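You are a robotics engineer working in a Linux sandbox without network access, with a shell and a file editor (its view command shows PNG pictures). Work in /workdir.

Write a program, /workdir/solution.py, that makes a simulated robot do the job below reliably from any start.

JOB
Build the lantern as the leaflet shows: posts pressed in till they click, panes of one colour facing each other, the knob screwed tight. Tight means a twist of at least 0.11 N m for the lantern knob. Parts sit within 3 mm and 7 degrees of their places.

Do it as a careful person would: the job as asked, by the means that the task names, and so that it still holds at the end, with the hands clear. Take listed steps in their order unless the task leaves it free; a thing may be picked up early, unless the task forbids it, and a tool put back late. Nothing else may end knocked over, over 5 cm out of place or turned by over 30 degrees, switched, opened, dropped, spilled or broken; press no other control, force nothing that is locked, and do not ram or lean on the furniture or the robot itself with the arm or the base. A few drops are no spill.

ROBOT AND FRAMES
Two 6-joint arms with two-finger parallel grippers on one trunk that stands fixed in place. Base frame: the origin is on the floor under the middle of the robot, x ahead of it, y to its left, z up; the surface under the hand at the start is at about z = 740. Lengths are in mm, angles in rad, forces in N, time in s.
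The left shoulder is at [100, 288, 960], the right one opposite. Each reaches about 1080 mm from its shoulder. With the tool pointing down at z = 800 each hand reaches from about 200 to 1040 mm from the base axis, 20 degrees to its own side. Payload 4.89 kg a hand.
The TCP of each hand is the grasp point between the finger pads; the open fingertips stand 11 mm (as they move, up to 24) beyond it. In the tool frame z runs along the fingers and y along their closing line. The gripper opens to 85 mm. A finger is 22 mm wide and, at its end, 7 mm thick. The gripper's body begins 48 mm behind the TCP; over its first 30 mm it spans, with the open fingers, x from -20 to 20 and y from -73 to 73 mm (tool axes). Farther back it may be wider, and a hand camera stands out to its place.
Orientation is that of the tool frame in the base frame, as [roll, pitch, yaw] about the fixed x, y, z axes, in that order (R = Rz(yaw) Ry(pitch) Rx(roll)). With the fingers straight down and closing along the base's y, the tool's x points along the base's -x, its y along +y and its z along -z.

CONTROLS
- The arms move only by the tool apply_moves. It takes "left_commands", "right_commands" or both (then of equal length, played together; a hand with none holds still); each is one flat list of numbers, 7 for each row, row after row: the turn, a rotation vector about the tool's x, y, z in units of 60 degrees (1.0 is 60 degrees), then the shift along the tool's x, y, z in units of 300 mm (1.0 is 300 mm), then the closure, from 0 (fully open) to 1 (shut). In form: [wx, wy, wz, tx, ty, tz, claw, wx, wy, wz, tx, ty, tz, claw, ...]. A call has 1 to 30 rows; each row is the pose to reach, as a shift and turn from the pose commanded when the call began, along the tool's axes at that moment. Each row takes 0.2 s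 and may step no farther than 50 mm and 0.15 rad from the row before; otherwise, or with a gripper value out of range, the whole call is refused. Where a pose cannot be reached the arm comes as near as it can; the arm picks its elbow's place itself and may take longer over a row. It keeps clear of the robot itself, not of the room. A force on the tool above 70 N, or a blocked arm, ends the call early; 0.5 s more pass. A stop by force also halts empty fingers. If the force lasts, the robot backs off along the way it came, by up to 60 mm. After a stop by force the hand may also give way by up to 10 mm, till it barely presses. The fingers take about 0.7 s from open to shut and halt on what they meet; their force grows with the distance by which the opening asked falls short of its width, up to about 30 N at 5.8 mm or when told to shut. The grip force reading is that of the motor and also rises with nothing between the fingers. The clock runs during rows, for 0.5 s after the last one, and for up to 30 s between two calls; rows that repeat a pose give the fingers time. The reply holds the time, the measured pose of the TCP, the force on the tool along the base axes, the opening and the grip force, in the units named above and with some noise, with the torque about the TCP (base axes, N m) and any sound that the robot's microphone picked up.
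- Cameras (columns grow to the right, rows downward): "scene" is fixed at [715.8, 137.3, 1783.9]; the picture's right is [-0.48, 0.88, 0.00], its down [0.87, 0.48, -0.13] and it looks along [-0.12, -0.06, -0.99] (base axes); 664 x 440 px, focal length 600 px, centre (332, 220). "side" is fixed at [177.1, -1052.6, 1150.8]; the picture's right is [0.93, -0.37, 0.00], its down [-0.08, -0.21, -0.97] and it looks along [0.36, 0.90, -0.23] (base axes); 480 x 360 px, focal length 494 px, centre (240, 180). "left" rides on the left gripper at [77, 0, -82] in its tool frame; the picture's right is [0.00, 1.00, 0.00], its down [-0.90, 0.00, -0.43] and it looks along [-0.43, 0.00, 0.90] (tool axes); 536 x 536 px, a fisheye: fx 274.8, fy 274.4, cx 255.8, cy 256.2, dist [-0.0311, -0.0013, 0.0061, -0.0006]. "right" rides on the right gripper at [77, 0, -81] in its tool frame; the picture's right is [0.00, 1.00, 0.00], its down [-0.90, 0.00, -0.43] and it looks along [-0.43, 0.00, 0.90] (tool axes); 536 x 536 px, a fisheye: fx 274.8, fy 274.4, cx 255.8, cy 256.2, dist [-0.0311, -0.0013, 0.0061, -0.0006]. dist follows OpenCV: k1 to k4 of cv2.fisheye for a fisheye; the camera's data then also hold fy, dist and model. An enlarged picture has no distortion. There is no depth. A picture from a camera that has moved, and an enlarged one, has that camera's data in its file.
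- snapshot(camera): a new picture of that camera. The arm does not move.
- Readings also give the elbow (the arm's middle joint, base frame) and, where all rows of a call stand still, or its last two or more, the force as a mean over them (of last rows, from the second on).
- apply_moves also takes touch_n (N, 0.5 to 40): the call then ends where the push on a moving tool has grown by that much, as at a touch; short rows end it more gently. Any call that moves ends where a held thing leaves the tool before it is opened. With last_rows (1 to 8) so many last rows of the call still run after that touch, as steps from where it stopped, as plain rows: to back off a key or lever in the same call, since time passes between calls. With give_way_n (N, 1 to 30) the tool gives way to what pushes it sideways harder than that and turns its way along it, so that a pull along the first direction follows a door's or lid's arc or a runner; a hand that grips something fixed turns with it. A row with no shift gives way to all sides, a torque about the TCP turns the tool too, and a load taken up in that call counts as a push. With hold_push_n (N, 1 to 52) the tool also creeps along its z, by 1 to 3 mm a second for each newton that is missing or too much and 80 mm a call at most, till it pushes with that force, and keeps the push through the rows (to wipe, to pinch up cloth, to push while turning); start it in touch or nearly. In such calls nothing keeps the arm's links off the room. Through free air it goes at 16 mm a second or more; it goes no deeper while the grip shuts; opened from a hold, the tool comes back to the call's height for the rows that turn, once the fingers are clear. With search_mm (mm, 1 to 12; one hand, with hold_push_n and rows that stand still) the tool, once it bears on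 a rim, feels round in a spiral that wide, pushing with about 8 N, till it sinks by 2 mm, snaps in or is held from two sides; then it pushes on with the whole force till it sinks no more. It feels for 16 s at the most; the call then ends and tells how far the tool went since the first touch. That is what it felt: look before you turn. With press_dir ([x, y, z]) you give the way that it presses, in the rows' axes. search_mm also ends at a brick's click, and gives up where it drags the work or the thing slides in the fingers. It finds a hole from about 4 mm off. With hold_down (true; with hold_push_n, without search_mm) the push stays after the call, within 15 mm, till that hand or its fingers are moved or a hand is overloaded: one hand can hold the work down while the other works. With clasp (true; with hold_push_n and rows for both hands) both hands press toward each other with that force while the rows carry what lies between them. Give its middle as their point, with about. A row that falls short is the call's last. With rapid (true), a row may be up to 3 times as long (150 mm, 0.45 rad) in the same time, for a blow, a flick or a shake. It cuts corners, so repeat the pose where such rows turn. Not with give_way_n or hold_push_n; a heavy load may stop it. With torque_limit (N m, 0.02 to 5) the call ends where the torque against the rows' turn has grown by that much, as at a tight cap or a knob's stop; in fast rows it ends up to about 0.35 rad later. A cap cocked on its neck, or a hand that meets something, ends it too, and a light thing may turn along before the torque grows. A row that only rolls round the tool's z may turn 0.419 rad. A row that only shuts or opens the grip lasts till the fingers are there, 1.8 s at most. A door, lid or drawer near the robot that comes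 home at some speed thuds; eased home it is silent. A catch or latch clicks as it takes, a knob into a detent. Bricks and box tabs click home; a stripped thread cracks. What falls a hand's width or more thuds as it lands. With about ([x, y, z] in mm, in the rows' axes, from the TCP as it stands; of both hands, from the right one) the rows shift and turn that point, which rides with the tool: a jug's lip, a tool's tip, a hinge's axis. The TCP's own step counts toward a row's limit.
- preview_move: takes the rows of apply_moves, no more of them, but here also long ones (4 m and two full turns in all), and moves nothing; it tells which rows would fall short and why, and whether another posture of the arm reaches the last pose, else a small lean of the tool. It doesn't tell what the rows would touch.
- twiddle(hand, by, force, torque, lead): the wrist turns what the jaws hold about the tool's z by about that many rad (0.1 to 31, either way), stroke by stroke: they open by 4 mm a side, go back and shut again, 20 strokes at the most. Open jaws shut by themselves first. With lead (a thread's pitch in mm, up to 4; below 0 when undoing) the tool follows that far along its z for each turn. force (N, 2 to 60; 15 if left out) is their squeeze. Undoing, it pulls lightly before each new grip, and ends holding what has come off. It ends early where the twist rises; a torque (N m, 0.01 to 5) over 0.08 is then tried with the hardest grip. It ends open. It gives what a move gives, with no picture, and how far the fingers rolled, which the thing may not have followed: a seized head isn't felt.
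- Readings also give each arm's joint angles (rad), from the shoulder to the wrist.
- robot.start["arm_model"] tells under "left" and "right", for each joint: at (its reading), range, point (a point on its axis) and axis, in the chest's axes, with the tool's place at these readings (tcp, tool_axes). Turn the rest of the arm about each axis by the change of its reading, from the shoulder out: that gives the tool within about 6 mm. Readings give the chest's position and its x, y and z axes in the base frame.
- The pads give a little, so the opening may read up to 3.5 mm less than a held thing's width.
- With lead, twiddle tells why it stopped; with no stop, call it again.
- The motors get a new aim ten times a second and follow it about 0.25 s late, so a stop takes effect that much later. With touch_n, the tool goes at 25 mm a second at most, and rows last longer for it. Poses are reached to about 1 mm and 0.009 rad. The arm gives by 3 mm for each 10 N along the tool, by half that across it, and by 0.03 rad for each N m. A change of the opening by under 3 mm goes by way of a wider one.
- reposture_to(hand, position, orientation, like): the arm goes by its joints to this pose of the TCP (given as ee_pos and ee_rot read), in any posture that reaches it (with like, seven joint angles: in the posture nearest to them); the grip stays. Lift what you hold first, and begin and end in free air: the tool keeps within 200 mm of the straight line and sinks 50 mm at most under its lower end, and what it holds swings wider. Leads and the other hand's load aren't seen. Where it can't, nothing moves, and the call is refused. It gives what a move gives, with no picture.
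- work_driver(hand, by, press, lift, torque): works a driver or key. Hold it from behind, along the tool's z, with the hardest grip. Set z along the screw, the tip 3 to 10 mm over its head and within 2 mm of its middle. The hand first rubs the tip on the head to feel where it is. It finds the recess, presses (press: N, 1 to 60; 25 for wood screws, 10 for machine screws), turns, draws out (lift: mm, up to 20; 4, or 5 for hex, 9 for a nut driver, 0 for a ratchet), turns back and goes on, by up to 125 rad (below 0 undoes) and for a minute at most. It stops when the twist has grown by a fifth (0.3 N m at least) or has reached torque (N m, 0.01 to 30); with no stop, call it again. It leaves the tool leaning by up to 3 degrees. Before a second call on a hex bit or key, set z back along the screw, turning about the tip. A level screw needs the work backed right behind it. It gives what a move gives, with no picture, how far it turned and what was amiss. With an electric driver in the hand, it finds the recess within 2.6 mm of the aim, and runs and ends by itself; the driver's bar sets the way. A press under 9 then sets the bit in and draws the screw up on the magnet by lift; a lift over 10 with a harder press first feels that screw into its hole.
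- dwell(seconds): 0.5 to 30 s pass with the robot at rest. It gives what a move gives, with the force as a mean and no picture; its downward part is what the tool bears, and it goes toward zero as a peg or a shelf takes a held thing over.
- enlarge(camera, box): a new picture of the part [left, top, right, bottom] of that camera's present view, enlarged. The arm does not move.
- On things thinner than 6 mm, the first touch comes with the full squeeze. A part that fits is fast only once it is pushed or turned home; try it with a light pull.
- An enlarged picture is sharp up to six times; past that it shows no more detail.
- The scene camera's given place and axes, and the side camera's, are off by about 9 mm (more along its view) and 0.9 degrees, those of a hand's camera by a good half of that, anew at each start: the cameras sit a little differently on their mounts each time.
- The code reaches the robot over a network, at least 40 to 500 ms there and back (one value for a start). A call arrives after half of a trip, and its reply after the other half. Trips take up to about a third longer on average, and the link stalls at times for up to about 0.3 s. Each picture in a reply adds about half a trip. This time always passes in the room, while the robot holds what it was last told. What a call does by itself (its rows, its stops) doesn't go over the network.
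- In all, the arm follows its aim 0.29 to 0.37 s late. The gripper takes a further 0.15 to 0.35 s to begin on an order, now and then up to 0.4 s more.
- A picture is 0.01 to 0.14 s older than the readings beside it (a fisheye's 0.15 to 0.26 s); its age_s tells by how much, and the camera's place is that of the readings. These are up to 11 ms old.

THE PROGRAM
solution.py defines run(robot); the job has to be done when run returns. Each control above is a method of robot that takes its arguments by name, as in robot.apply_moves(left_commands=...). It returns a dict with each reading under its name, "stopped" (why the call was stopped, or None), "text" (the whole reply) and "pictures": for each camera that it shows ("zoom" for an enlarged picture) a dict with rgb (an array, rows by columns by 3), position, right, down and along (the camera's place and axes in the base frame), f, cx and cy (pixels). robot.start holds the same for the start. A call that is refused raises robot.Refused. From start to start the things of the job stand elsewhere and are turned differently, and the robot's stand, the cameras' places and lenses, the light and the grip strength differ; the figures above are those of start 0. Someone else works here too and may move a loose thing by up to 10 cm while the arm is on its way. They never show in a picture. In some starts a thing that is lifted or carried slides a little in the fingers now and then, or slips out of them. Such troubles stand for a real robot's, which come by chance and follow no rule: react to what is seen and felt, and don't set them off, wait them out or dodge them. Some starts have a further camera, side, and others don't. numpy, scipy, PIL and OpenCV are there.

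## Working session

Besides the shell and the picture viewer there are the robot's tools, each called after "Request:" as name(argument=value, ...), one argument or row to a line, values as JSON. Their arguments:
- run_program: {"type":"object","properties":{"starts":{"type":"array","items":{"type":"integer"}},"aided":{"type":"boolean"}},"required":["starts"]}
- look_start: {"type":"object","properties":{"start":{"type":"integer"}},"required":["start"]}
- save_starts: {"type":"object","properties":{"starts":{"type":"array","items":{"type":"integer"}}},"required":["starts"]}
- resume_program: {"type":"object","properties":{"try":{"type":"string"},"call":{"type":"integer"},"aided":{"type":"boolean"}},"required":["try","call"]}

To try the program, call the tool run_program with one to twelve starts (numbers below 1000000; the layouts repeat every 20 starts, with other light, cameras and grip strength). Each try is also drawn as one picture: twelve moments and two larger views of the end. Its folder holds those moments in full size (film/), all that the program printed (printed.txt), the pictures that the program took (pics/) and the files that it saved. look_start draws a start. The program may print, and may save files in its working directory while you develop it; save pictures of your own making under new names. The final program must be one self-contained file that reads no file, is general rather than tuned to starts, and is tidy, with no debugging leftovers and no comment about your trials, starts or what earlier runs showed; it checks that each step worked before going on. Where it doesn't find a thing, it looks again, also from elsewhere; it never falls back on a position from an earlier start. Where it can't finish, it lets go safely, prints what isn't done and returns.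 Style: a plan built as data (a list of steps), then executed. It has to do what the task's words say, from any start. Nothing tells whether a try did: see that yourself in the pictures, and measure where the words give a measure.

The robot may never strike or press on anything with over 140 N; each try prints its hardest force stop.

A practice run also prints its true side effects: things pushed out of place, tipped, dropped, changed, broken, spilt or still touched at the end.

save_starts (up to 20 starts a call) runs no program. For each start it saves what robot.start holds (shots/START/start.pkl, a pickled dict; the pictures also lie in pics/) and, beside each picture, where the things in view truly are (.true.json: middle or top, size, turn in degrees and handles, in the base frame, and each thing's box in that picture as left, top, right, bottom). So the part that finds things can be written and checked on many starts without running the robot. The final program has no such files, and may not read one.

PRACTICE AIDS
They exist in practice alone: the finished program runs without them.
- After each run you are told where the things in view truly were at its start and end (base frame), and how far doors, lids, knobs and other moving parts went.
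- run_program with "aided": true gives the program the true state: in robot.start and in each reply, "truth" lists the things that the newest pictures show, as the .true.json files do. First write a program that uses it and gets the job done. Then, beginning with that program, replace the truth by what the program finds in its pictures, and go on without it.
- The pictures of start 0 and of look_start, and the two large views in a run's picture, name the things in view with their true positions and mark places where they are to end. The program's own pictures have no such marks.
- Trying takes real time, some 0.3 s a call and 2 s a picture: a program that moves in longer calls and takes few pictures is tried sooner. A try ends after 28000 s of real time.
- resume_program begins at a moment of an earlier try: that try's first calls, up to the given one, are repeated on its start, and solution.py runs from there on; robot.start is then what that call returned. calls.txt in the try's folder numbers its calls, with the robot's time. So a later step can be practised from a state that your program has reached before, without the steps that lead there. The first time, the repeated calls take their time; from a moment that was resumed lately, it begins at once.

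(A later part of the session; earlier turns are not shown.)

Request:
run_program(
  starts=[60,61,62,63,64,65,66,67,68,69,70,71],
)

```text
start 60: the program ran to its end; ended at 789 s after 350 calls; force stops 0; side effects: none; picture: runs/020_start60/film.png
truly, at the start (base frame, mm): lantern base middle [663.0, 15.0, 755.0], turned -5.0 degrees; candle dish middle [485.0, 212.0, 748.0], turned -102.0 degrees; beeswax candle middle [478.0, 70.0, 769.0], turned -143.0 degrees; orange pane middle [602.0, 303.0, 794.0], turned -77.0 degrees; orange pane middle [691.0, 324.0, 794.0], turned -77.0 degrees; green pane middle [646.0, 314.0, 794.0], turned -77.0 degrees; green pane middle [736.0, 335.0, 794.0], turned -77.0 degrees; lantern frame middle [648.0, -160.0, 746.0], turned -25.0 degrees; lantern hood middle [482.0, -75.0, 769.0], turned 62.0 degrees; lantern post middle [612.0, 152.0, 806.0], turned -82.0 degrees; lantern post middle [658.0, 158.0, 806.0], turned -82.0 degrees; lantern post middle [703.0, 165.0, 806.0], turned -82.0 degrees; lantern post middle [749.0, 171.0, 806.0], turned -82.0 degrees; lantern knob middle [731.0, -291.0, 754.0], turned 136.0 degrees; pane holder middle [669.0, 319.0, 752.0], turned 13.0 degrees; carousel vane middle [538.0, -373.0, 763.0], turned 90.0 degrees
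truly, at the end (base frame, mm): lantern base middle [662.0, 15.0, 755.0], turned -5.0 degrees; candle dish middle [661.0, 15.0, 774.0], turned -126.0 degrees; beeswax candle middle [661.0, 15.0, 799.0], turned -168.0 degrees; orange pane middle [709.0, 11.0, 815.0], turned -95.0 degrees; orange pane middle [613.0, 19.0, 815.0], turned -95.0 degrees; green pane middle [658.0, -33.0, 815.0], turned -5.0 degrees; green pane middle [665.0, 62.0, 815.0], turned -5.0 degrees; lantern frame middle [662.0, 15.0, 873.0], turned -95.0 degrees; lantern hood middle [662.0, 15.0, 900.0], turned 84.0 degrees; lantern post middle [705.0, -37.0, 816.0], turned -95.0 degrees; lantern post middle [713.0, 59.0, 816.0], turned -95.0 degrees; lantern post middle [610.0, -29.0, 816.0], turned -95.0 degrees; lantern post middle [618.0, 67.0, 816.0], turned -95.0 degrees; lantern knob middle [662.0, 15.0, 933.0], turned 70.0 degrees; carousel vane middle [538.0, -373.0, 763.0], turned 90.0 degrees; carousel vane middle [586.0, -373.0, 763.0], turned 90.0 degrees
The lantern is built.

start 61: the program ran to its end; ended at 697 s after 333 calls; force stops 0; side effects: none; picture: runs/020_start61/film.png
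truly, at the start (base frame, mm): lantern base middle [598.0, 111.0, 755.0], turned 77.0 degrees; candle dish middle [741.0, 114.0, 748.0], turned 38.0 degrees; beeswax candle middle [466.0, 155.0, 769.0], turned -125.0 degrees; orange pane middle [545.0, 396.0, 794.0], turned -104.0 degrees; orange pane middle [634.0, 374.0, 794.0], turned -104.0 degrees; green pane middle [589.0, 385.0, 794.0], turned -104.0 degrees; green pane middle [679.0, 363.0, 794.0], turned -104.0 degrees; lantern frame middle [751.0, -125.0, 746.0], turned 69.0 degrees; lantern hood middle [496.0, -81.0, 769.0], turned -120.0 degrees; lantern post middle [508.0, 257.0, 806.0], turned -99.0 degrees; lantern post middle [554.0, 250.0, 806.0], turned -99.0 degrees; lantern post middle [599.0, 242.0, 806.0], turned -99.0 degrees; lantern post middle [645.0, 235.0, 806.0], turned -99.0 degrees; lantern knob middle [486.0, -216.0, 754.0], turned -50.0 degrees; pane holder middle [612.0, 380.0, 752.0], turned -14.0 degrees; post holder middle [577.0, 246.0, 748.0], turned -9.0 degrees
truly, at the end (base frame, mm): lantern base middle [598.0, 110.0, 755.0], turned 77.0 degrees; candle dish middle [597.0, 110.0, 774.0], turned 25.0 degrees; beeswax candle middle [597.0, 110.0, 799.0], turned -117.0 degrees; orange pane middle [550.0, 120.0, 815.0], turned 77.0 degrees; orange pane middle [644.0, 99.0, 815.0], turned -103.0 degrees; green pane middle [586.0, 63.0, 815.0], turned 167.0 degrees; green pane middle [608.0, 156.0, 815.0], turned 167.0 degrees; lantern frame middle [598.0, 110.0, 873.0], turned 76.0 degrees; lantern hood middle [598.0, 110.0, 900.0], turned -105.0 degrees; lantern post middle [634.0, 52.0, 816.0], turned -103.0 degrees; lantern post middle [655.0, 146.0, 816.0], turned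 -103.0 degrees; lantern post middle [540.0, 74.0, 816.0], turned -103.0 degrees; lantern post middle [561.0, 167.0, 816.0], turned -103.0 degrees; lantern knob middle [598.0, 110.0, 933.0], turned -44.0 degrees; carousel vane middle [538.0, -323.0, 763.0], turned 90.0 degrees; carousel vane middle [586.0, -323.0, 763.0], turned 90.0 degrees
The lantern is built.

start 62: the program ran to its end; ended at 732 s after 347 calls; force stops 0; side effects: none; picture: runs/020_start62/film.png
truly, at the start (base frame, mm): lantern base middle [668.0, 35.0, 755.0], turned -81.0 degrees; candle dish middle [804.0, 66.0, 748.0], turned 45.0 degrees; beeswax candle middle [515.0, 170.0, 769.0], turned 65.0 degrees; orange pane middle [610.0, 309.0, 794.0], turned -74.0 degrees; orange pane middle [699.0, 335.0, 794.0], turned -74.0 degrees; green pane middle [654.0, 322.0, 794.0], turned -74.0 degrees; green pane middle [743.0, 348.0, 794.0], turned -74.0 degrees; lantern frame middle [752.0, -195.0, 746.0], turned -116.0 degrees; lantern hood middle [537.0, -122.0, 769.0], turned 86.0 degrees; lantern post middle [664.0, 163.0, 806.0], turned -96.0 degrees; lantern post middle [710.0, 159.0, 806.0], turned -96.0 degrees; lantern post middle [756.0, 154.0, 806.0], turned -96.0 degrees; lantern post middle [801.0, 149.0, 806.0], turned -96.0 degrees; lantern knob middle [557.0, 33.0, 754.0], turned -3.0 degrees; pane holder middle [677.0, 329.0, 752.0], turned 16.0 degrees; carousel vane middle [538.0, -373.0, 763.0], turned 90.0 degrees
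truly, at the end (base frame, mm): lantern base middle [669.0, 34.0, 755.0], turned -81.0 degrees; candle dish middle [669.0, 35.0, 774.0], turned 12.0 degrees; beeswax candle middle [668.0, 35.0, 799.0], turned 93.0 degrees; orange pane middle [717.0, 42.0, 815.0], turned -81.0 degrees; orange pane middle [622.0, 26.0, 815.0], turned -81.0 degrees; green pane middle [677.0, -13.0, 815.0], turned 9.0 degrees; green pane middle [662.0, 82.0, 815.0], turned 9.0 degrees; lantern frame middle [669.0, 35.0, 873.0], turned -81.0 degrees; lantern hood middle [669.0, 35.0, 900.0], turned 98.0 degrees; lantern post middle [724.0, -6.0, 816.0], turned -81.0 degrees; lantern post middle [709.0, 89.0, 816.0], turned -81.0 degrees; lantern post middle [629.0, -21.0, 816.0], turned -82.0 degrees; lantern post middle [614.0, 74.0, 816.0], turned -81.0 degrees; lantern knob middle [669.0, 35.0, 933.0], turned 28.0 degrees; carousel vane middle [538.0, -373.0, 763.0], turned 90.0 degrees; carousel vane middle [586.0, -373.0, 763.0], turned 90.0 degrees
The lantern is built.

start 63: the program ran to its end; ended at 893 s after 360 calls; force stops 0; side effects: none; picture: runs/020_start63/film.png
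truly, at the start (base frame, mm): lantern base middle [729.0, 74.0, 755.0], turned 25.0 degrees; candle dish middle [564.0, 122.0, 748.0], turned -12.0 degrees; beeswax candle middle [484.0, 169.0, 769.0], turned 112.0 degrees; orange pane middle [597.0, 326.0, 794.0], turned -54.0 degrees; orange pane middle [672.0, 380.0, 794.0], turned -54.0 degrees; green pane middle [634.0, 353.0, 794.0], turned -54.0 degrees; green pane middle [709.0, 406.0, 794.0], turned -54.0 degrees; lantern frame middle [669.0, -185.0, 746.0], turned 98.0 degrees; lantern hood middle [496.0, -24.0, 769.0], turned -15.0 degrees; lantern post middle [599.0, 234.0, 806.0], turned -90.0 degrees; lantern post middle [645.0, 234.0, 806.0], turned -90.0 degrees; lantern post middle [691.0, 234.0, 806.0], turned -90.0 degrees; lantern post middle [737.0, 234.0, 806.0], turned -90.0 degrees; lantern knob middle [497.0, -178.0, 754.0], turned 142.0 degrees; pane holder middle [653.0, 366.0, 752.0], turned 36.0 degrees; post holder middle [668.0, 234.0, 748.0], turned 0.0 degrees
truly, at the end (base frame, mm): lantern base middle [728.0, 74.0, 755.0], turned 25.0 degrees; candle dish middle [728.0, 73.0, 774.0], turned 35.0 degrees; beeswax candle middle [727.0, 73.0, 799.0], turned 156.0 degrees; orange pane middle [771.0, 95.0, 815.0], turned -65.0 degrees; orange pane middle [685.0, 53.0, 815.0], turned -65.0 degrees; green pane middle [748.0, 31.0, 815.0], turned 25.0 degrees; green pane middle [708.0, 118.0, 815.0], turned 25.0 degrees; lantern frame middle [728.0, 74.0, 873.0], turned -156.0 degrees; lantern hood middle [728.0, 74.0, 900.0], turned 23.0 degrees; lantern post middle [792.0, 51.0, 816.0], turned -65.0 degrees; lantern post middle [751.0, 138.0, 816.0], turned -65.0 degrees;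 lantern post middle [705.0, 10.0, 816.0], turned -65.0 degrees; lantern post middle [664.0, 97.0, 816.0], turned -64.0 degrees; lantern knob middle [728.0, 74.0, 933.0], turned -175.0 degrees; carousel vane middle [538.0, -323.0, 763.0], turned 90.0 degrees; carousel vane middle [586.0, -323.0, 763.0], turned 90.0 degrees
The lantern is built.

start 64: the program ran to its end; ended at 1007 s after 540 calls; force stops 0; side effects: none; picture: runs/020_start64/film.png
truly, at the start (base frame, mm): lantern base middle [690.0, -14.0, 755.0], turned 24.0 degrees; candle dish middle [462.0, 166.0, 748.0], turned -145.0 degrees; beeswax candle middle [445.0, -170.0, 769.0], turned 143.0 degrees; orange pane middle [566.0, 220.0, 794.0], turned -53.0 degrees; orange pane middle [640.0, 276.0, 794.0], turned -53.0 degrees; green pane middle [603.0, 248.0, 794.0], turned -53.0 degrees; green pane middle [677.0, 303.0, 794.0], turned -53.0 degrees; lantern frame middle [719.0, -234.0, 746.0], turned 85.0 degrees; lantern hood middle [561.0, -196.0, 769.0], turned 53.0 degrees; lantern post middle [549.0, 125.0, 806.0], turned -90.0 degrees; lantern post middle [595.0, 125.0, 806.0], turned -90.0 degrees; lantern post middle [641.0, 125.0, 806.0], turned -90.0 degrees; lantern post middle [687.0, 125.0, 806.0], turned -90.0 degrees; lantern knob middle [466.0, 50.0, 754.0], turned -153.0 degrees; pane holder middle [621.0, 262.0, 752.0], turned 37.0 degrees; carousel vane middle [536.0, -423.0, 763.0], turned 90.0 degrees
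truly, at the end (base frame, mm): lantern base middle [690.0, -15.0, 755.0], turned 24.0 degrees; candle dish middle [689.0, -14.0, 774.0], turned -142.0 degrees; beeswax candle middle [688.0, -14.0, 799.0], turned 148.0 degrees; orange pane middle [733.0, 5.0, 815.0], turned -66.0 degrees; orange pane middle [646.0, -35.0, 815.0], turned -66.0 degrees; green pane middle [710.0, -58.0, 815.0], turned 24.0 degrees; green pane middle [638.0, 267.0, 766.0], turned -51.0 degrees; lantern frame middle [719.0, -234.0, 746.0], turned 85.0 degrees; lantern hood middle [561.0, -196.0, 769.0], turned 53.0 degrees; lantern post middle [753.0, -38.0, 816.0], turned -66.0 degrees; lantern post middle [714.0, 49.0, 816.0], turned -66.0 degrees; lantern post middle [666.0, -78.0, 816.0], turned -66.0 degrees; lantern post middle [626.0, 9.0, 816.0], turned -65.0 degrees; lantern knob middle [466.0, 50.0, 754.0], turned -153.0 degrees; carousel vane middle [488.0, -423.0, 763.0], turned 90.0 degrees; carousel vane middle [536.0, -423.0, 763.0], turned 90.0 degrees
slide in the second green pane, facing it: the green pane slipped out of the fingers
slide in the second green pane, facing it: the green pane is not in sight
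slide in the second green pane, facing it: the green pane is not in sight
slide in the second green pane, facing it: the green pane is not in sight
Not done: slide in the second green pane, facing it; lay the frame on the posts; set the hood into the frame; screw the knob tight

start 65: the program ran to its end; ended at 744 s after 361 calls; force stops 0; side effects: none; picture: runs/020_start65/film.png
truly, at the start (base frame, mm): lantern base middle [627.0, 36.0, 755.0], turned 56.0 degrees; candle dish middle [385.0, 124.0, 748.0], turned -89.0 degrees; beeswax candle middle [407.0, -282.0, 769.0], turned -101.0 degrees; orange pane middle [383.0, 317.0, 794.0], turned -90.0 degrees; orange pane middle [475.0, 318.0, 794.0], turned -90.0 degrees; green pane middle [429.0, 318.0, 794.0], turned -90.0 degrees; green pane middle [521.0, 318.0, 794.0], turned -90.0 degrees; lantern frame middle [632.0, -232.0, 746.0], turned 87.0 degrees; lantern hood middle [476.0, -128.0, 769.0], turned -121.0 degrees; lantern post middle [551.0, 201.0, 806.0], turned -97.0 degrees; lantern post middle [597.0, 195.0, 806.0], turned -97.0 degrees; lantern post middle [643.0, 190.0, 806.0], turned -97.0 degrees; lantern post middle [688.0, 184.0, 806.0], turned -97.0 degrees; lantern knob middle [575.0, -99.0, 754.0], turned -33.0 degrees; pane holder middle [452.0, 318.0, 752.0], turned 0.0 degrees; lantern leaflet middle [876.0, -28.0, 873.0], turned -90.0 degrees
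truly, at the end (base frame, mm): lantern base middle [628.0, 37.0, 755.0], turned 56.0 degrees; candle dish middle [628.0, 38.0, 774.0], turned -103.0 degrees; beeswax candle middle [628.0, 38.0, 799.0], turned -114.0 degrees; orange pane middle [588.0, 64.0, 815.0], turned 56.0 degrees; orange pane middle [669.0, 11.0, 815.0], turned 56.0 degrees; green pane middle [602.0, -3.0, 815.0], turned -34.0 degrees; green pane middle [655.0, 78.0, 815.0], turned -34.0 degrees; lantern frame middle [628.0, 37.0, 873.0], turned 146.0 degrees; lantern hood middle [628.0, 37.0, 900.0], turned -125.0 degrees; lantern post middle [642.0, -30.0, 816.0], turned -123.0 degrees; lantern post middle [695.0, 50.0, 816.0], turned -123.0 degrees; lantern post middle [562.0, 24.0, 816.0], turned -124.0 degrees; lantern post middle [615.0, 104.0, 816.0], turned -123.0 degrees; lantern knob middle [628.0, 37.0, 933.0], turned -88.0 degrees; carousel vane middle [486.0, -373.0, 763.0], turned 90.0 degrees; carousel vane middle [438.0, -373.0, 763.0], turned 90.0 degrees
The lantern is built.

start 66: the program ran to its end; ended at 817 s after 366 calls; force stops 0; side effects: none; picture: runs/020_start66/film.png
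truly, at the start (base frame, mm): lantern base middle [654.0, -55.0, 755.0], turned -177.0 degrees; candle dish middle [595.0, -212.0, 748.0], turned -81.0 degrees; beeswax candle middle [380.0, 206.0, 769.0], turned -133.0 degrees; orange pane middle [515.0, 229.0, 794.0], turned -87.0 degrees; orange pane middle [607.0, 234.0, 794.0], turned -87.0 degrees; green pane middle [561.0, 232.0, 794.0], turned -87.0 degrees; green pane middle [652.0, 237.0, 794.0], turned -87.0 degrees; lantern frame middle [496.0, -28.0, 746.0], turned -172.0 degrees; lantern hood middle [455.0, -202.0, 769.0], turned 118.0 degrees; lantern post middle [403.0, 108.0, 806.0], turned -80.0 degrees; lantern post middle [448.0, 116.0, 806.0], turned -80.0 degrees; lantern post middle [494.0, 123.0, 806.0], turned -80.0 degrees; lantern post middle [539.0, 131.0, 806.0], turned -80.0 degrees; lantern knob middle [341.0, -281.0, 754.0], turned -68.0 degrees; pane holder middle [584.0, 233.0, 752.0], turned 3.0 degrees; lantern leaflet middle [861.0, -133.0, 873.0], turned -90.0 degrees
truly, at the end (base frame, mm): lantern base middle [653.0, -54.0, 755.0], turned -178.0 degrees; candle dish middle [652.0, -55.0, 774.0], turned -78.0 degrees; beeswax candle middle [652.0, -55.0, 799.0], turned -151.0 degrees; orange pane middle [701.0, -53.0, 815.0], turned -89.0 degrees; orange pane middle [605.0, -55.0, 815.0], turned -88.0 degrees; green pane middle [654.0, -103.0, 815.0], turned 1.0 degrees; green pane middle [651.0, -6.0, 815.0], turned 1.0 degrees; lantern frame middle [652.0, -54.0, 873.0], turned -179.0 degrees; lantern hood middle [652.0, -54.0, 900.0], turned 90.0 degrees; lantern post middle [702.0, -101.0, 816.0], turned -88.0 degrees; lantern post middle [699.0, -5.0, 816.0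], turned -88.0 degrees; lantern post middle [606.0, -104.0, 816.0], turned -89.0 degrees; lantern post middle [603.0, -8.0, 816.0], turned -88.0 degrees; lantern knob middle [652.0, -54.0, 933.0], turned -88.0 degrees; carousel vane middle [486.0, -423.0, 763.0], turned 90.0 degrees; carousel vane middle [438.0, -423.0, 763.0], turned 90.0 degrees
set the hood into the frame: the hood is not between the fingers
The lantern is built.

start 67: the program ran to its end; ended at 907 s after 351 calls; force stops 0; side effects: none; picture: runs/020_start67/film.png
truly, at the start (base frame, mm): lantern base middle [339.0, 250.0, 755.0], turned 96.0 degrees; candle dish middle [530.0, -56.0, 748.0], turned 59.0 degrees; beeswax candle middle [374.0, -62.0, 769.0], turned -47.0 degrees; orange pane middle [476.0, 218.0, 794.0], turned -80.0 degrees; orange pane middle [566.0, 235.0, 794.0], turned -80.0 degrees; green pane middle [521.0, 227.0, 794.0], turned -80.0 degrees; green pane middle [611.0, 243.0, 794.0], turned -80.0 degrees; lantern frame middle [617.0, -223.0, 746.0], turned 166.0 degrees; lantern hood middle [367.0, -174.0, 769.0], turned -61.0 degrees; lantern post middle [505.0, 70.0, 806.0], turned -74.0 degrees; lantern post middle [549.0, 83.0, 806.0], turned -74.0 degrees; lantern post middle [593.0, 96.0, 806.0], turned -74.0 degrees; lantern post middle [637.0, 109.0, 806.0], turned -74.0 degrees; lantern knob middle [477.0, -248.0, 754.0], turned 29.0 degrees; post holder middle [571.0, 90.0, 748.0], turned 16.0 degrees; lantern leaflet middle [831.0, -8.0, 873.0], turned -89.0 degrees
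truly, at the end (base frame, mm): lantern base middle [339.0, 252.0, 755.0], turned 97.0 degrees; candle dish middle [339.0, 252.0, 774.0], turned 86.0 degrees; beeswax candle middle [339.0, 252.0, 799.0], turned 0.0 degrees; orange pane middle [387.0, 258.0, 815.0], turned -84.0 degrees; orange pane middle [291.0, 245.0, 815.0], turned -83.0 degrees; green pane middle [344.0, 204.0, 815.0], turned 7.0 degrees; green pane middle [334.0, 299.0, 815.0], turned 7.0 degrees; lantern frame middle [339.0, 252.0, 873.0], turned -173.0 degrees; lantern hood middle [339.0, 252.0, 900.0], turned 6.0 degrees; lantern post middle [393.0, 210.0, 816.0], turned -83.0 degrees; lantern post middle [381.0, 305.0, 816.0], turned -83.0 degrees; lantern post middle [297.0, 198.0, 816.0], turned -83.0 degrees; lantern post middle [286.0, 293.0, 816.0], turned -83.0 degrees; lantern knob middle [339.0, 252.0, 933.0], turned 56.0 degrees; carousel vane middle [484.0, -423.0, 763.0], turned 90.0 degrees; carousel vane middle [436.0, -423.0, 763.0], turned 90.0 degrees
The lantern is built.

start 68: the program ran to its end; ended at 760 s after 351 calls; force stops 0; side effects: none; picture: runs/020_start68/film.png
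truly, at the start (base frame, mm): lantern base middle [633.0, 23.0, 755.0], turned 103.0 degrees; candle dish middle [590.0, -157.0, 748.0], turned 99.0 degrees; beeswax candle middle [767.0, 122.0, 769.0], turned 135.0 degrees; orange pane middle [527.0, 274.0, 794.0], turned -85.0 degrees; orange pane middle [619.0, 282.0, 794.0], turned -85.0 degrees; green pane middle [573.0, 278.0, 794.0], turned -85.0 degrees; green pane middle [665.0, 286.0, 794.0], turned -85.0 degrees; lantern frame middle [730.0, -187.0, 746.0], turned 147.0 degrees; lantern hood middle [487.0, -43.0, 769.0], turned -12.0 degrees; lantern post middle [556.0, 175.0, 806.0], turned -99.0 degrees; lantern post middle [601.0, 168.0, 806.0], turned -99.0 degrees; lantern post middle [647.0, 161.0, 806.0], turned -99.0 degrees; lantern post middle [692.0, 154.0, 806.0], turned -99.0 degrees; lantern knob middle [467.0, -247.0, 754.0], turned 10.0 degrees; pane holder middle [596.0, 280.0, 752.0], turned 5.0 degrees; carousel vane middle [634.0, -373.0, 763.0], turned 90.0 degrees
truly, at the end (base frame, mm): lantern base middle [631.0, 23.0, 755.0], turned 102.0 degrees; candle dish middle [631.0, 23.0, 774.0], turned 70.0 degrees; beeswax candle middle [630.0, 23.0, 799.0], turned 127.0 degrees; orange pane middle [584.0, 14.0, 815.0], turned -78.0 degrees; orange pane middle [678.0, 33.0, 815.0], turned -78.0 degrees; green pane middle [641.0, -23.0, 815.0], turned 12.0 degrees; green pane middle [620.0, 70.0, 815.0], turned 12.0 degrees; lantern frame middle [631.0, 23.0, 873.0], turned -169.0 degrees; lantern hood middle [631.0, 23.0, 900.0], turned 10.0 degrees; lantern post middle [688.0, -14.0, 816.0], turned -78.0 degrees; lantern post middle [668.0, 80.0, 816.0], turned -78.0 degrees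; lantern post middle [594.0, -34.0, 816.0], turned -78.0 degrees; lantern post middle [574.0, 60.0, 816.0], turned -77.0 degrees; lantern knob middle [631.0, 23.0, 933.0], turned 23.0 degrees; carousel vane middle [538.0, -373.0, 763.0], turned 90.0 degrees; carousel vane middle [586.0, -373.0, 763.0], turned 90.0 degrees
set the dish into the ring: the dish is not between the fingers
The lantern is built.

start 69: the program ran to its end; ended at 774 s after 366 calls; force stops 0; side effects: none; picture: runs/020_start69/film.png
truly, at the start (base frame, mm): lantern base middle [511.0, 41.0, 755.0], turned -81.0 degrees; candle dish middle [693.0, 220.0, 748.0], turned 28.0 degrees; beeswax candle middle [454.0, -193.0, 769.0], turned 118.0 degrees; orange pane middle [421.0, 316.0, 794.0], turned -86.0 degrees; orange pane middle [513.0, 322.0, 794.0], turned -86.0 degrees; green pane middle [467.0, 319.0, 794.0], turned -86.0 degrees; green pane middle [559.0, 325.0, 794.0], turned -86.0 degrees; lantern frame middle [603.0, -191.0, 746.0], turned 119.0 degrees; lantern hood middle [665.0, 109.0, 769.0], turned -75.0 degrees; lantern post middle [373.0, 157.0, 806.0], turned -88.0 degrees; lantern post middle [419.0, 158.0, 806.0], turned -88.0 degrees; lantern post middle [465.0, 159.0, 806.0], turned -88.0 degrees; lantern post middle [511.0, 161.0, 806.0], turned -88.0 degrees; lantern knob middle [682.0, 13.0, 754.0], turned -74.0 degrees; pane holder middle [490.0, 321.0, 752.0], turned 4.0 degrees; post holder middle [442.0, 159.0, 748.0], turned 2.0 degrees
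truly, at the end (base frame, mm): lantern base middle [509.0, 42.0, 755.0], turned -80.0 degrees; candle dish middle [508.0, 42.0, 774.0], turned -4.0 degrees; beeswax candle middle [508.0, 41.0, 799.0], turned 148.0 degrees; orange pane middle [461.0, 34.0, 815.0], turned -80.0 degrees; orange pane middle [557.0, 51.0, 815.0], turned -80.0 degrees; green pane middle [517.0, -5.0, 815.0], turned 10.0 degrees; green pane middle [500.0, 89.0, 815.0], turned 9.0 degrees; lantern frame middle [509.0, 42.0, 873.0], turned 99.0 degrees; lantern hood middle [509.0, 42.0, 900.0], turned 8.0 degrees; lantern post middle [564.0, 3.0, 816.0], turned -80.0 degrees; lantern post middle [548.0, 98.0, 816.0], turned -170.0 degrees; lantern post middle [470.0, -13.0, 816.0], turned -80.0 degrees; lantern post middle [453.0, 81.0, 816.0], turned -80.0 degrees; lantern knob middle [509.0, 42.0, 933.0], turned -26.0 degrees; carousel vane middle [486.0, -373.0, 763.0], turned 90.0 degrees; carousel vane middle [438.0, -373.0, 763.0], turned 90.0 degrees
The lantern is built.

start 70: the program ran to its end; ended at 857 s after 356 calls; force stops 0; side effects: none; picture: runs/020_start70/film.png
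truly, at the start (base frame, mm): lantern base middle [571.0, -90.0, 755.0], turned -83.0 degrees; candle dish middle [407.0, -37.0, 748.0], turned 64.0 degrees; beeswax candle middle [418.0, -141.0, 769.0], turned -94.0 degrees; orange pane middle [537.0, 231.0, 794.0], turned -102.0 degrees; orange pane middle [627.0, 212.0, 794.0], turned -102.0 degrees; green pane middle [582.0, 222.0, 794.0], turned -102.0 degrees; green pane middle [672.0, 203.0, 794.0], turned -102.0 degrees; lantern frame middle [692.0, -301.0, 746.0], turned 88.0 degrees; lantern hood middle [525.0, -295.0, 769.0], turned -97.0 degrees; lantern post middle [543.0, 97.0, 806.0], turned -90.0 degrees; lantern post middle [589.0, 96.0, 806.0], turned -90.0 degrees; lantern post middle [635.0, 96.0, 806.0], turned -90.0 degrees; lantern post middle [681.0, 96.0, 806.0], turned -90.0 degrees; lantern knob middle [766.0, -11.0, 754.0], turned -146.0 degrees; pane holder middle [605.0, 217.0, 752.0], turned -12.0 degrees; post holder middle [612.0, 96.0, 748.0], turned 0.0 degrees
truly, at the end (base frame, mm): lantern base middle [571.0, -89.0, 755.0], turned -82.0 degrees; candle dish middle [571.0, -89.0, 774.0], turned 51.0 degrees; beeswax candle middle [571.0, -89.0, 799.0], turned -114.0 degrees; orange pane middle [524.0, -96.0, 815.0], turned 97.0 degrees; orange pane middle [618.0, -83.0, 815.0], turned 98.0 degrees; green pane middle [577.0, -137.0, 815.0], turned -172.0 degrees; green pane middle [565.0, -42.0, 815.0], turned -172.0 degrees; lantern frame middle [571.0, -90.0, 873.0], turned 97.0 degrees; lantern hood middle [571.0, -90.0, 900.0], turned -84.0 degrees; lantern post middle [625.0, -131.0, 816.0], turned -82.0 degrees; lantern post middle [613.0, -35.0, 816.0], turned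 -82.0 degrees; lantern post middle [530.0, -143.0, 816.0], turned -83.0 degrees; lantern post middle [517.0, -48.0, 816.0], turned -83.0 degrees; lantern knob middle [571.0, -90.0, 933.0], turned -156.0 degrees; carousel vane middle [488.0, -473.0, 763.0], turned 90.0 degrees; carousel vane middle [536.0, -473.0, 763.0], turned 90.0 degrees
stand the candle in the dish: the candle is not between the fingers
The lantern is built.

start 71: the program ran to its end; ended at 768 s after 389 calls; force stops 0; side effects: none; picture: runs/020_start71/film.png
truly, at the start (base frame, mm): lantern base middle [653.0, 43.0, 755.0], turned 1.0 degrees; candle dish middle [534.0, -1.0, 748.0], turned -27.0 degrees; beeswax candle middle [411.0, -257.0, 769.0], turned 57.0 degrees; orange pane middle [606.0, 281.0, 794.0], turned -67.0 degrees; orange pane middle [690.0, 318.0, 794.0], turned -67.0 degrees; green pane middle [648.0, 300.0, 794.0], turned -67.0 degrees; green pane middle [733.0, 336.0, 794.0], turned -67.0 degrees; lantern frame middle [695.0, -189.0, 746.0], turned -175.0 degrees; lantern hood middle [457.0, 138.0, 769.0], turned -36.0 degrees; lantern post middle [563.0, 176.0, 806.0], turned -90.0 degrees; lantern post middle [609.0, 175.0, 806.0], turned -90.0 degrees; lantern post middle [655.0, 175.0, 806.0], turned -90.0 degrees; lantern post middle [701.0, 175.0, 806.0], turned -90.0 degrees; lantern knob middle [397.0, -82.0, 754.0], turned 140.0 degrees; pane holder middle [669.0, 309.0, 752.0], turned 23.0 degrees; post holder middle [632.0, 175.0, 748.0], turned 0.0 degrees
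truly, at the end (base frame, mm): lantern base middle [652.0, 43.0, 755.0], turned 2.0 degrees; candle dish middle [651.0, 44.0, 774.0], turned -6.0 degrees; beeswax candle middle [650.0, 44.0, 799.0], turned 79.0 degrees; orange pane middle [699.0, 45.0, 815.0], turned -88.0 degrees; orange pane middle [604.0, 41.0, 815.0], turned -88.0 degrees; green pane middle [653.0, -4.0, 815.0], turned 2.0 degrees; green pane middle [650.0, 91.0, 815.0], turned 1.0 degrees; lantern frame middle [652.0, 43.0, 873.0], turned -179.0 degrees; lantern hood middle [652.0, 43.0, 900.0], turned 0.0 degrees; lantern post middle [701.0, -3.0, 816.0], turned -88.0 degrees; lantern post middle [698.0, 93.0, 816.0], turned -88.0 degrees; lantern post middle [605.0, -6.0, 816.0], turned -89.0 degrees; lantern post middle [602.0, 90.0, 816.0], turned -88.0 degrees; lantern knob middle [652.0, 43.0, 933.0], turned 163.0 degrees; carousel vane middle [488.0, -373.0, 763.0], turned 90.0 degrees; carousel vane middle [536.0, -373.0, 763.0], turned 90.0 degrees
lay the frame on the posts: the frame slipped out of the fingers
set the hood into the frame: the hood slipped out of the fingers
The lantern is built.
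```

```bash
cd /workdir; for s in 60 61 62 63 65 66 67 68 69 70 71; do echo == $s; sed -n '/screw the knob/,$p' runs/020_start$s/log.txt | grep -E "twiddle|twist|lantern v" | cut -c1-200; done
```

```text
== 60
  lantern v93 q0.84 [660.4 14.8 740.0 y-4.8] moved 0.2  
      #307 twiddle [661.0, 14.1, 955.8] [3.131, -0.009, 0.96] T [0.02, 0.01, -0.02] w 40.5 17.802 ['fingers rolled: 17.802', 'strokes: 7']
      #309 twiddle [660.6, 14.8, 958.0] [3.138, -0.007, 0.928] T [0.01, 0.0, -0.02] w 39.6 19.373 ['fingers rolled: 19.373', 'strokes: 7']
      #311 twiddle [661.5, 14.2, 957.2] [-3.135, 0.005, -2.108] T [-0.02, 0.0, -0.02] w 40.8 0.332 ['fingers rolled: 0.332', 'strokes: 2', 'stopped: the twist at the wrist rose to the torque asked for
      twist 0.110 wrist 0.96 [661.5  14.3 957.2] F [-0.7, -0.4, 6.9] w 27.0 
      twist 0.150 wrist 0.85 [661.5  14.4 957.2] F [-0.9, 0.6, 5.7] w 27.0 
      twist 0.136 wrist 0.80 [661.4  14.4 957.2] F [-0.6, -0.5, 3.8] w 27.0 
      twist 0.182 wrist 0.72 [661.8  14.7 956.7] F [-3.3, 0.1, 6.7] w 27.0 
  lantern v94 q0.68 [661.7 14.6 740.0 y-5.3] moved 1.3  
== 61
  lantern v92 q0.62 [596.1 110.1 740.0 y-12.9] moved 0.4  
      #300 twiddle [597.7, 109.9, 957.4] [3.13, -0.003, 0.127] T [0.01, -0.01, -0.03] w 39.4 18.5 ['fingers rolled: 18.5', 'strokes: 7']
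      #302 twiddle [597.0, 109.4, 956.3] [-3.133, 0.011, 1.454] T [0.01, 0.0, 0.0] w 39.5 18.448 ['fingers rolled: 18.448', 'strokes: 8', 'stopped: the twist at the wrist rose to the torque asked for'
      twist 0.140 wrist 0.97 [597.2 109.4 956.3] F [-0.6, 0.5, 6.5] w 26.9 
      twist 0.132 wrist 0.90 [597.3 109.3 956.3] F [-1.5, 0.9, 6.5] w 26.9 
      twist 0.264 wrist 0.82 [597.  109.3 956.2] F [0.1, 3.0, 6.4] w 26.9 
  lantern v93 q0.68 [596.7 109.1 740.0 y-14.6] moved 1.2  
== 62
  lantern v99 q0.73 [668.7 35.1 740.0 y9.0] moved 0.3  
      #321 twiddle [668.9, 35.0, 955.4] [3.126, -0.007, 0.156] T [-0.03, 0.0, 0.01] w 39.4 18.85 ['fingers rolled: 18.85', 'strokes: 7']
      #323 twiddle [668.6, 35.8, 959.5] [-3.131, 0.021, 1.842] T [0.02, 0.01, 0.02] w 39.4 18.396 ['fingers rolled: 18.396', 'strokes: 8', 'stopped: the twist at the wrist rose to the torque asked for
      twist 0.118 wrist 0.96 [668.4  35.2 959.3] F [-0.3, -0.2, 5.7] w 26.7 
      twist 0.166 wrist 0.87 [668.3  35.1 959.3] F [1.0, 0.5, 6.1] w 26.7 
  lantern v100 q0.65 [668.7 35.0 740.0 y8.8] moved 0.1  
== 63
  lantern v93 q0.83 [727.1 74.3 740.0 y25.5] moved 0.4  
      #306 twiddle [727.8, 73.8, 956.7] [3.14, -0.004, 0.281] T [0.01, 0.0, 0.02] w 40.7 19.024 ['fingers rolled: 19.024', 'strokes: 7']
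      #308 twiddle [728.2, 73.2, 953.7] [3.136, 0.016, 2.012] T [-0.03, 0.01, -0.03] w 40.3 18.431 ['fingers rolled: 18.431', 'strokes: 8', 'stopped: the twist at the wrist rose to the torque asked fo
      twist 0.126 wrist 0.96 [728.8  74.1 953.5] F [-0.4, -1.3, 5.2] w 26.8 
      twist 0.128 wrist 0.87 [728.6  73.9 953.5] F [-0.2, 0.6, 4.9] w 26.8 
      twist 0.142 wrist 0.79 [728.7  74.  953.4] F [-0.9, 1.0, 5.2] w 26.8 
      twist 0.150 wrist 0.73 [728.2  74.  953.3] F [0.0, 1.2, 4.0] w 26.8 
      twist 0.082 wrist 0.67 [728.4  74.1 953.2] F [0.6, 0.4, 3.3] w 26.8 
      twist 0.222 wrist 0.53 [728.9  74.2 952.9] F [-1.7, 0.2, 2.7] w 26.1 
  lantern v94 q0.73 [728.8 75.0 740.0 y24.1] moved 1.9  
== 65
  lantern v92 q0.66 [629.2 38.5 740.0 y-33.2] moved 0.2  
      #313 twiddle [628.4, 37.8, 956.3] [-3.128, 0.007, 0.122] T [0.03, 0.02, 0.02] w 39.4 18.151 ['fingers rolled: 18.151', 'strokes: 7']
      #315 twiddle [628.3, 37.5, 958.1] [-3.14, -0.002, 1.138] T [0.02, -0.01, 0.0] w 39.5 18.361 ['fingers rolled: 18.361', 'strokes: 8', 'stopped: the twist at the wrist rose to the torque asked for
      twist 0.116 wrist 0.96 [628.6  37.9 958.1] F [-0.9, -0.3, 6.4] w 26.7 
      twist 0.132 wrist 0.86 [628.6  37.8 958.1] F [-1.1, -0.6, 6.8] w 26.7 
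      twist 0.130 wrist 0.78 [628.7  37.7 958. ] F [-1.7, -0.1, 7.1] w 26.7 
      twist 0.110 wrist 0.69 [628.3  38.  957.8] F [0.2, -2.4, 6.1] w 26.7 
      twist 0.254 wrist 0.58 [628.8  37.6 957.3] F [-0.7, -0.1, 6.1] w 26.7 
  lantern v94 q0.65 [628.4 38.0 740.0 y-35.2] moved 0.9  
== 66
  lantern v96 q0.89 [652.2 -55.6 740.0 y1.5] moved 0.2  
      #330 twiddle [652.9, -54.5, 957.2] [3.133, -0.004, 0.899] T [0.01, -0.01, 0.03] w 40.3 17.977 ['fingers rolled: 17.977', 'strokes: 7']
      #332 twiddle [651.4, -53.2, 958.6] [-3.141, 0.004, 0.84] T [0.0, 0.01, 0.0] w 39.8 19.373 ['fingers rolled: 19.373', 'strokes: 7']
      #334 twiddle [651.7, -53.4, 958.9] [3.138, 0.0, -1.923] T [0.0, 0.01, -0.01] w 40.9 0.017 ['fingers rolled: 0.017', 'strokes: 2', 'stopped: the twist at the wrist rose to the torque asked for']
      twist 0.094 wrist 0.96 [651.9 -53.4 958.9] F [0.7, -0.4, 5.7] w 26.8 
      twist 0.096 wrist 0.82 [652.  -53.4 958.8] F [0.2, 0.6, 6.3] w 26.8 
      twist 0.192 wrist 0.68 [652.2 -53.3 958.6] F [-0.9, -1.3, 6.8] w 26.3 
  lantern v98 q0.67 [651.9 -55.1 740.0 y1.2] moved 0.6  
== 67
  lantern v92 q0.78 [338.2 250.9 740.0 y7.8] moved 0.6  
      #318 twiddle [338.3, 251.4, 956.4] [-3.135, -0.002, 0.314] T [-0.01, -0.01, -0.03] w 39.1 18.675 ['fingers rolled: 18.675', 'strokes: 7']
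      #320 twiddle [339.0, 252.4, 954.9] [-3.141, -0.003, 1.794] T [0.0, -0.01, 0.03] w 39.2 18.378 ['fingers rolled: 18.378', 'strokes: 8', 'stopped: the twist at the wrist rose to the torque asked f
      twist 0.118 wrist 0.96 [339.5 252.3 954.9] F [-1.1, 0.6, 8.2] w 27.0 
      twist 0.124 wrist 0.86 [338.7 252.8 954.8] F [0.8, -1.9, 8.4] w 27.0 
      twist 0.168 wrist 0.76 [339.2 252.6 954.7] F [0.0, -0.6, 7.8] w 27.0 
  lantern v93 q0.69 [338.0 252.5 740.0 y6.1] moved 1.6  
== 68
  lantern v97 q0.87 [630.5 24.2 740.0 y12.7] moved 0.3  
      #317 twiddle [629.7, 23.6, 957.8] [3.138, -0.001, 0.92] T [0.01, 0.0, 0.02] w 39.9 18.151 ['fingers rolled: 18.151', 'strokes: 7']
      #319 twiddle [630.5, 23.6, 954.9] [3.131, -0.005, 1.979] T [0.01, 0.02, -0.03] w 40.1 18.413 ['fingers rolled: 18.413', 'strokes: 8', 'stopped: the twist at the wrist rose to the torque asked fo
      twist 0.036 wrist 0.96 [630.4  23.3 954.5] F [1.0, 0.9, 3.7] w 26.8 
      twist 0.138 wrist 0.81 [630.8  23.6 954.4] F [-0.8, -1.1, 3.6] w 26.8 
      twist 0.170 wrist 0.75 [630.5  23.6 954.4] F [-0.8, 0.0, 4.7] w 26.8 
  lantern v98 q0.71 [630.8 23.6 740.0 y11.3] moved 0.6  
== 69
  lantern v96 q0.75 [508.8 42.9 740.0 y10.1] moved 0.3  
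      #312 twiddle [509.2, 41.9, 955.6] [-3.131, -0.011, 0.014] T [0.02, 0.02, -0.01] w 40.0 19.024 ['fingers rolled: 19.024', 'strokes: 7']
      #314 twiddle [509.3, 41.5, 955.7] [3.131, -0.009, 1.749] T [0.0, 0.0, -0.01] w 39.5 18.378 ['fingers rolled: 18.378', 'strokes: 8', 'stopped: the twist at the wrist rose to the torque asked for'
      twist 0.136 wrist 0.96 [509.7  42.1 956.3] F [-1.4, 0.6, 8.6] w 27.0 
      twist 0.128 wrist 0.89 [509.9  41.3 956.4] F [-1.6, 2.0, 9.6] w 27.0 
      twist 0.142 wrist 0.80 [509.8  41.3 956.3] F [1.1, 0.9, 8.2] w 27.0 
      twist 0.136 wrist 0.74 [510.1  41.6 956.3] F [1.4, 1.0, 6.9] w 27.0 
      twist 0.140 wrist 0.67 [509.5  41.5 956. ] F [0.1, -0.3, 7.0] w 27.0 
      twist 0.226 wrist 0.60 [509.5  41.7 955.5] F [-0.4, 0.6, 3.7] w 26.3 
  lantern v97 q0.66 [509.3 42.5 740.0 y8.9] moved 0.7  
== 70
  lantern v96 q0.86 [571.0 -87.3 740.0 y7.7] moved 0.4  
      #329 twiddle [570.9, -89.0, 956.3] [-3.137, 0.002, 0.834] T [-0.01, -0.02, -0.02] w 40.3 18.151 ['fingers rolled: 18.151', 'strokes: 7']
      #331 twiddle [571.3, -89.4, 953.0] [-3.14, 0.002, 1.885] T [-0.01, 0.01, -0.02] w 39.2 18.396 ['fingers rolled: 18.396', 'strokes: 8', 'stopped: the twist at the wrist rose to the torque asked f
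      twist 0.076 wrist 0.96 [571.3 -89.2 953. ] F [-0.4, 0.4, 4.5] w 26.7 
      twist 0.164 wrist 0.82 [571.1 -89.2 953. ] F [1.8, 0.8, 3.4] w 26.7 
  lantern v97 q0.66 [570.6 -88.5 740.0 y7.0] moved 1.3  
== 71
  lantern v98 q0.74 [651.2 43.3 740.0 y1.9] moved 0.1  
      #348 twiddle [649.9, 42.8, 958.0] [3.14, -0.009, 0.202] T [0.0, 0.04, 0.01] w 39.7 18.675 ['fingers rolled: 18.675', 'strokes: 7']
      #350 twiddle [650.8, 43.0, 955.9] [3.122, 0.005, 1.543] T [-0.01, -0.03, 0.03] w 39.6 18.413 ['fingers rolled: 18.413', 'strokes: 8', 'stopped: the twist at the wrist rose to the torque asked fo
      twist 0.008 wrist 0.96 [650.9  42.9 955.4] F [-0.4, -0.1, 5.4] w 26.8 
      twist 0.140 wrist 0.82 [650.4  43.  954.7] F [-0.4, 0.9, 4.5] w 26.5 
      twist 0.150 wrist 0.75 [650.5  43.  954.7] F [-0.2, -0.4, 3.6] w 26.5 
      twist 0.166 wrist 0.70 [650.5  43.  954.7] F [0.0, 0.2, 4.0] w 26.5 
  lantern v99 q0.61 [651.0 43.2 740.0 y0.7] moved 0.2  
```

```bash
cd /workdir; sed -n '/second green pane/,$p' runs/020_start64/log.txt | cut -c1-220 | head -40; echo; sed -n '/lay the frame/,/screw the knob/p' runs/020_start71/log.txt | cut -c1-220
```

```text
slide in the second green pane, facing it (#232 t=460.2)
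  look left v71 q0.78 [678.4 304.7 745.0 y-53.2] 
  took v72 q0.93 [678.4 304.7 745.0 y-53.2] w 3.1 hold [1.17 0.00 67.8 r[0. 0. 0.]]
      #244 485.9 apply_moves [678.0, 272.3, 992.0] F [0.1, -0.3, -1.0] w 0.0 ['stopped in row 13 (left hand): the held thing left the tool; the commanded pose is now the measured ']
!! slide in the second green pane, facing it: the green pane slipped out of the fingers
  look left v74 q0.12 MISS [678.4 304.7 745.0 y-53.2]
  survey v78 
     dish NONE 
     candle NONE 
     post NONE 
     orange pane [567.0 221.2 745.0 y126.6]  
     green pane [603.9 248.7 745.0 y126.6]  
     frame [717.6 -233.7 740.0 y-5.3]  
     hood [560.7 -197.1 740.0 y-36.5]  
     knob [465.9 50.0 740.0 y20.1] 
  look left v80 q0.12 MISS [603.9 248.7 745.0 y126.6]
  look left v82 q0.10 MISS [567.0 221.2 745.0 y126.6]
  look left v84 q0.11 MISS [640.9 276.1 745.0 y126.6]
  look left v86 q0.12 MISS [677.8 303.6 745.0 y126.6]
  survey v90 
     dish NONE 
     candle NONE 
     post NONE 
     orange pane [566.3 219.4 745.0 y126.9]  
     green pane [603.1 247.0 745.0 y126.9]  
     frame [717.6 -233.7 740.0 y-5.3]  
     hood [560.7 -197.1 740.0 y-36.5]  
     knob [465.9 50.0 740.0 y20.1] 
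  look left v92 q0.12 MISS [603.1 247.0 745.0 y126.9]
  look left v94 q0.10 MISS [639.9 274.6 745.0 y126.9]
  look left v96 q0.10 MISS [566.3 219.4 745.0 y126.9]
  look left v98 q0.12 MISS [676.7 302.2 745.0 y126.9]
  survey v102 
     dish NONE 
     candle NONE 
     post NONE 
     orange pane [567.3 221.2 745.0 y126.5]  
     green pane [604.2 248.6 745.0 y126.5]  
     frame [717.6 -233.7 740.0 y-5.3]  
     hood [560.7 -197.1 740.0 y-36.5]  

lay the frame on the posts (#260 t=438.6)
  look right v76 q0.76 [695.7 -189.0 740.0 y4.6] 
  took v77 q0.61 [695.7 -189.9 740.0 y4.5] w 34.3 hold [0.83 -47.75 25.1 r[0. 0. 0.]]
      #269 458.9 apply_moves [657.6, -76.7, 950.5] F [-0.2, 0.2, -0.4] w 0.1 ['stopped in row 15 (right hand): the held thing left the tool; the commanded pose is now the measured']
!! lay the frame on the posts: the frame slipped out of the fingers
  look right v80 q0.71 [734.7 -124.2 740.0 y40.3] 
  took v81 q0.62 [734.6 -125.5 740.0 y40.1] w 33.8 hold [1.34 -47.75 24.0 r[0. 0. 0.]]
  lantern v82 q0.67 [652.3 43.3 740.0 y1.9] moved 1.2  
  hold v83 q0.63 [1.01 -48.84 24.3 r[-0.7  0.1  0. ]] 
      #291 492.9 apply_moves [651.1, 92.3, 889.8] F [-0.6, -0.1, -0.4] w 33.8 ['touch']
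  lowered True [-0.5 -0.2  0.4] 
  lantern v84 q0.68 [652.8 43.6 740.0 y1.9] moved 0.7  
  confirm v85 q0.59 [ 0.4 -0.1] 
set the hood into the frame (#296 t=497.6)
  look left v86 q0.86 [456.7 138.1 740.0 y-35.8] 
  took v87 q0.67 [457.2 138.0 740.0 y-35.8] w 32.0 hold [-1.23 0.00 51.5 r[-0.  -0.  -0.2]]
      #306 518.0 apply_moves [478.8, 126.2, 981.6] F [-0.1, 1.1, 0.4] w 0.2 ['heard: thud', 'stopped in row 13 (left hand): the held thing left the tool; the commanded pose is now the measured ']
!! set the hood into the frame: the hood slipped out of the fingers
  look left v88 q0.88 [456.3 138.7 740.0 y-34.9] 
  took v89 q0.70 [456.4 138.6 740.0 y-35.0] w 32.1 hold [-1.33 0.00 51.6 r[ 0.1 -0.1 -0.3]]
  hold v90 q0.76 [-1.24 -0.38 52.2 r[ 0.2  0.1 -0.3]] 
  lantern v91 q0.71 [651.9 44.2 740.0 y1.9] moved 1.1  
      #323 544.0 apply_moves [650.3, 43.3, 922.4] F [-1.1, -0.4, 1.2] w 32.1 ['touch']
  lowered True [-0.2 -1.2 -0.8] 
  lantern v92 q0.80 [651.2 43.4 740.0 y2.0] moved 1.0  
  confirm v93 q0.90 [ 0.2 -0.4] 
screw the knob tight (#328 t=548.7)
```

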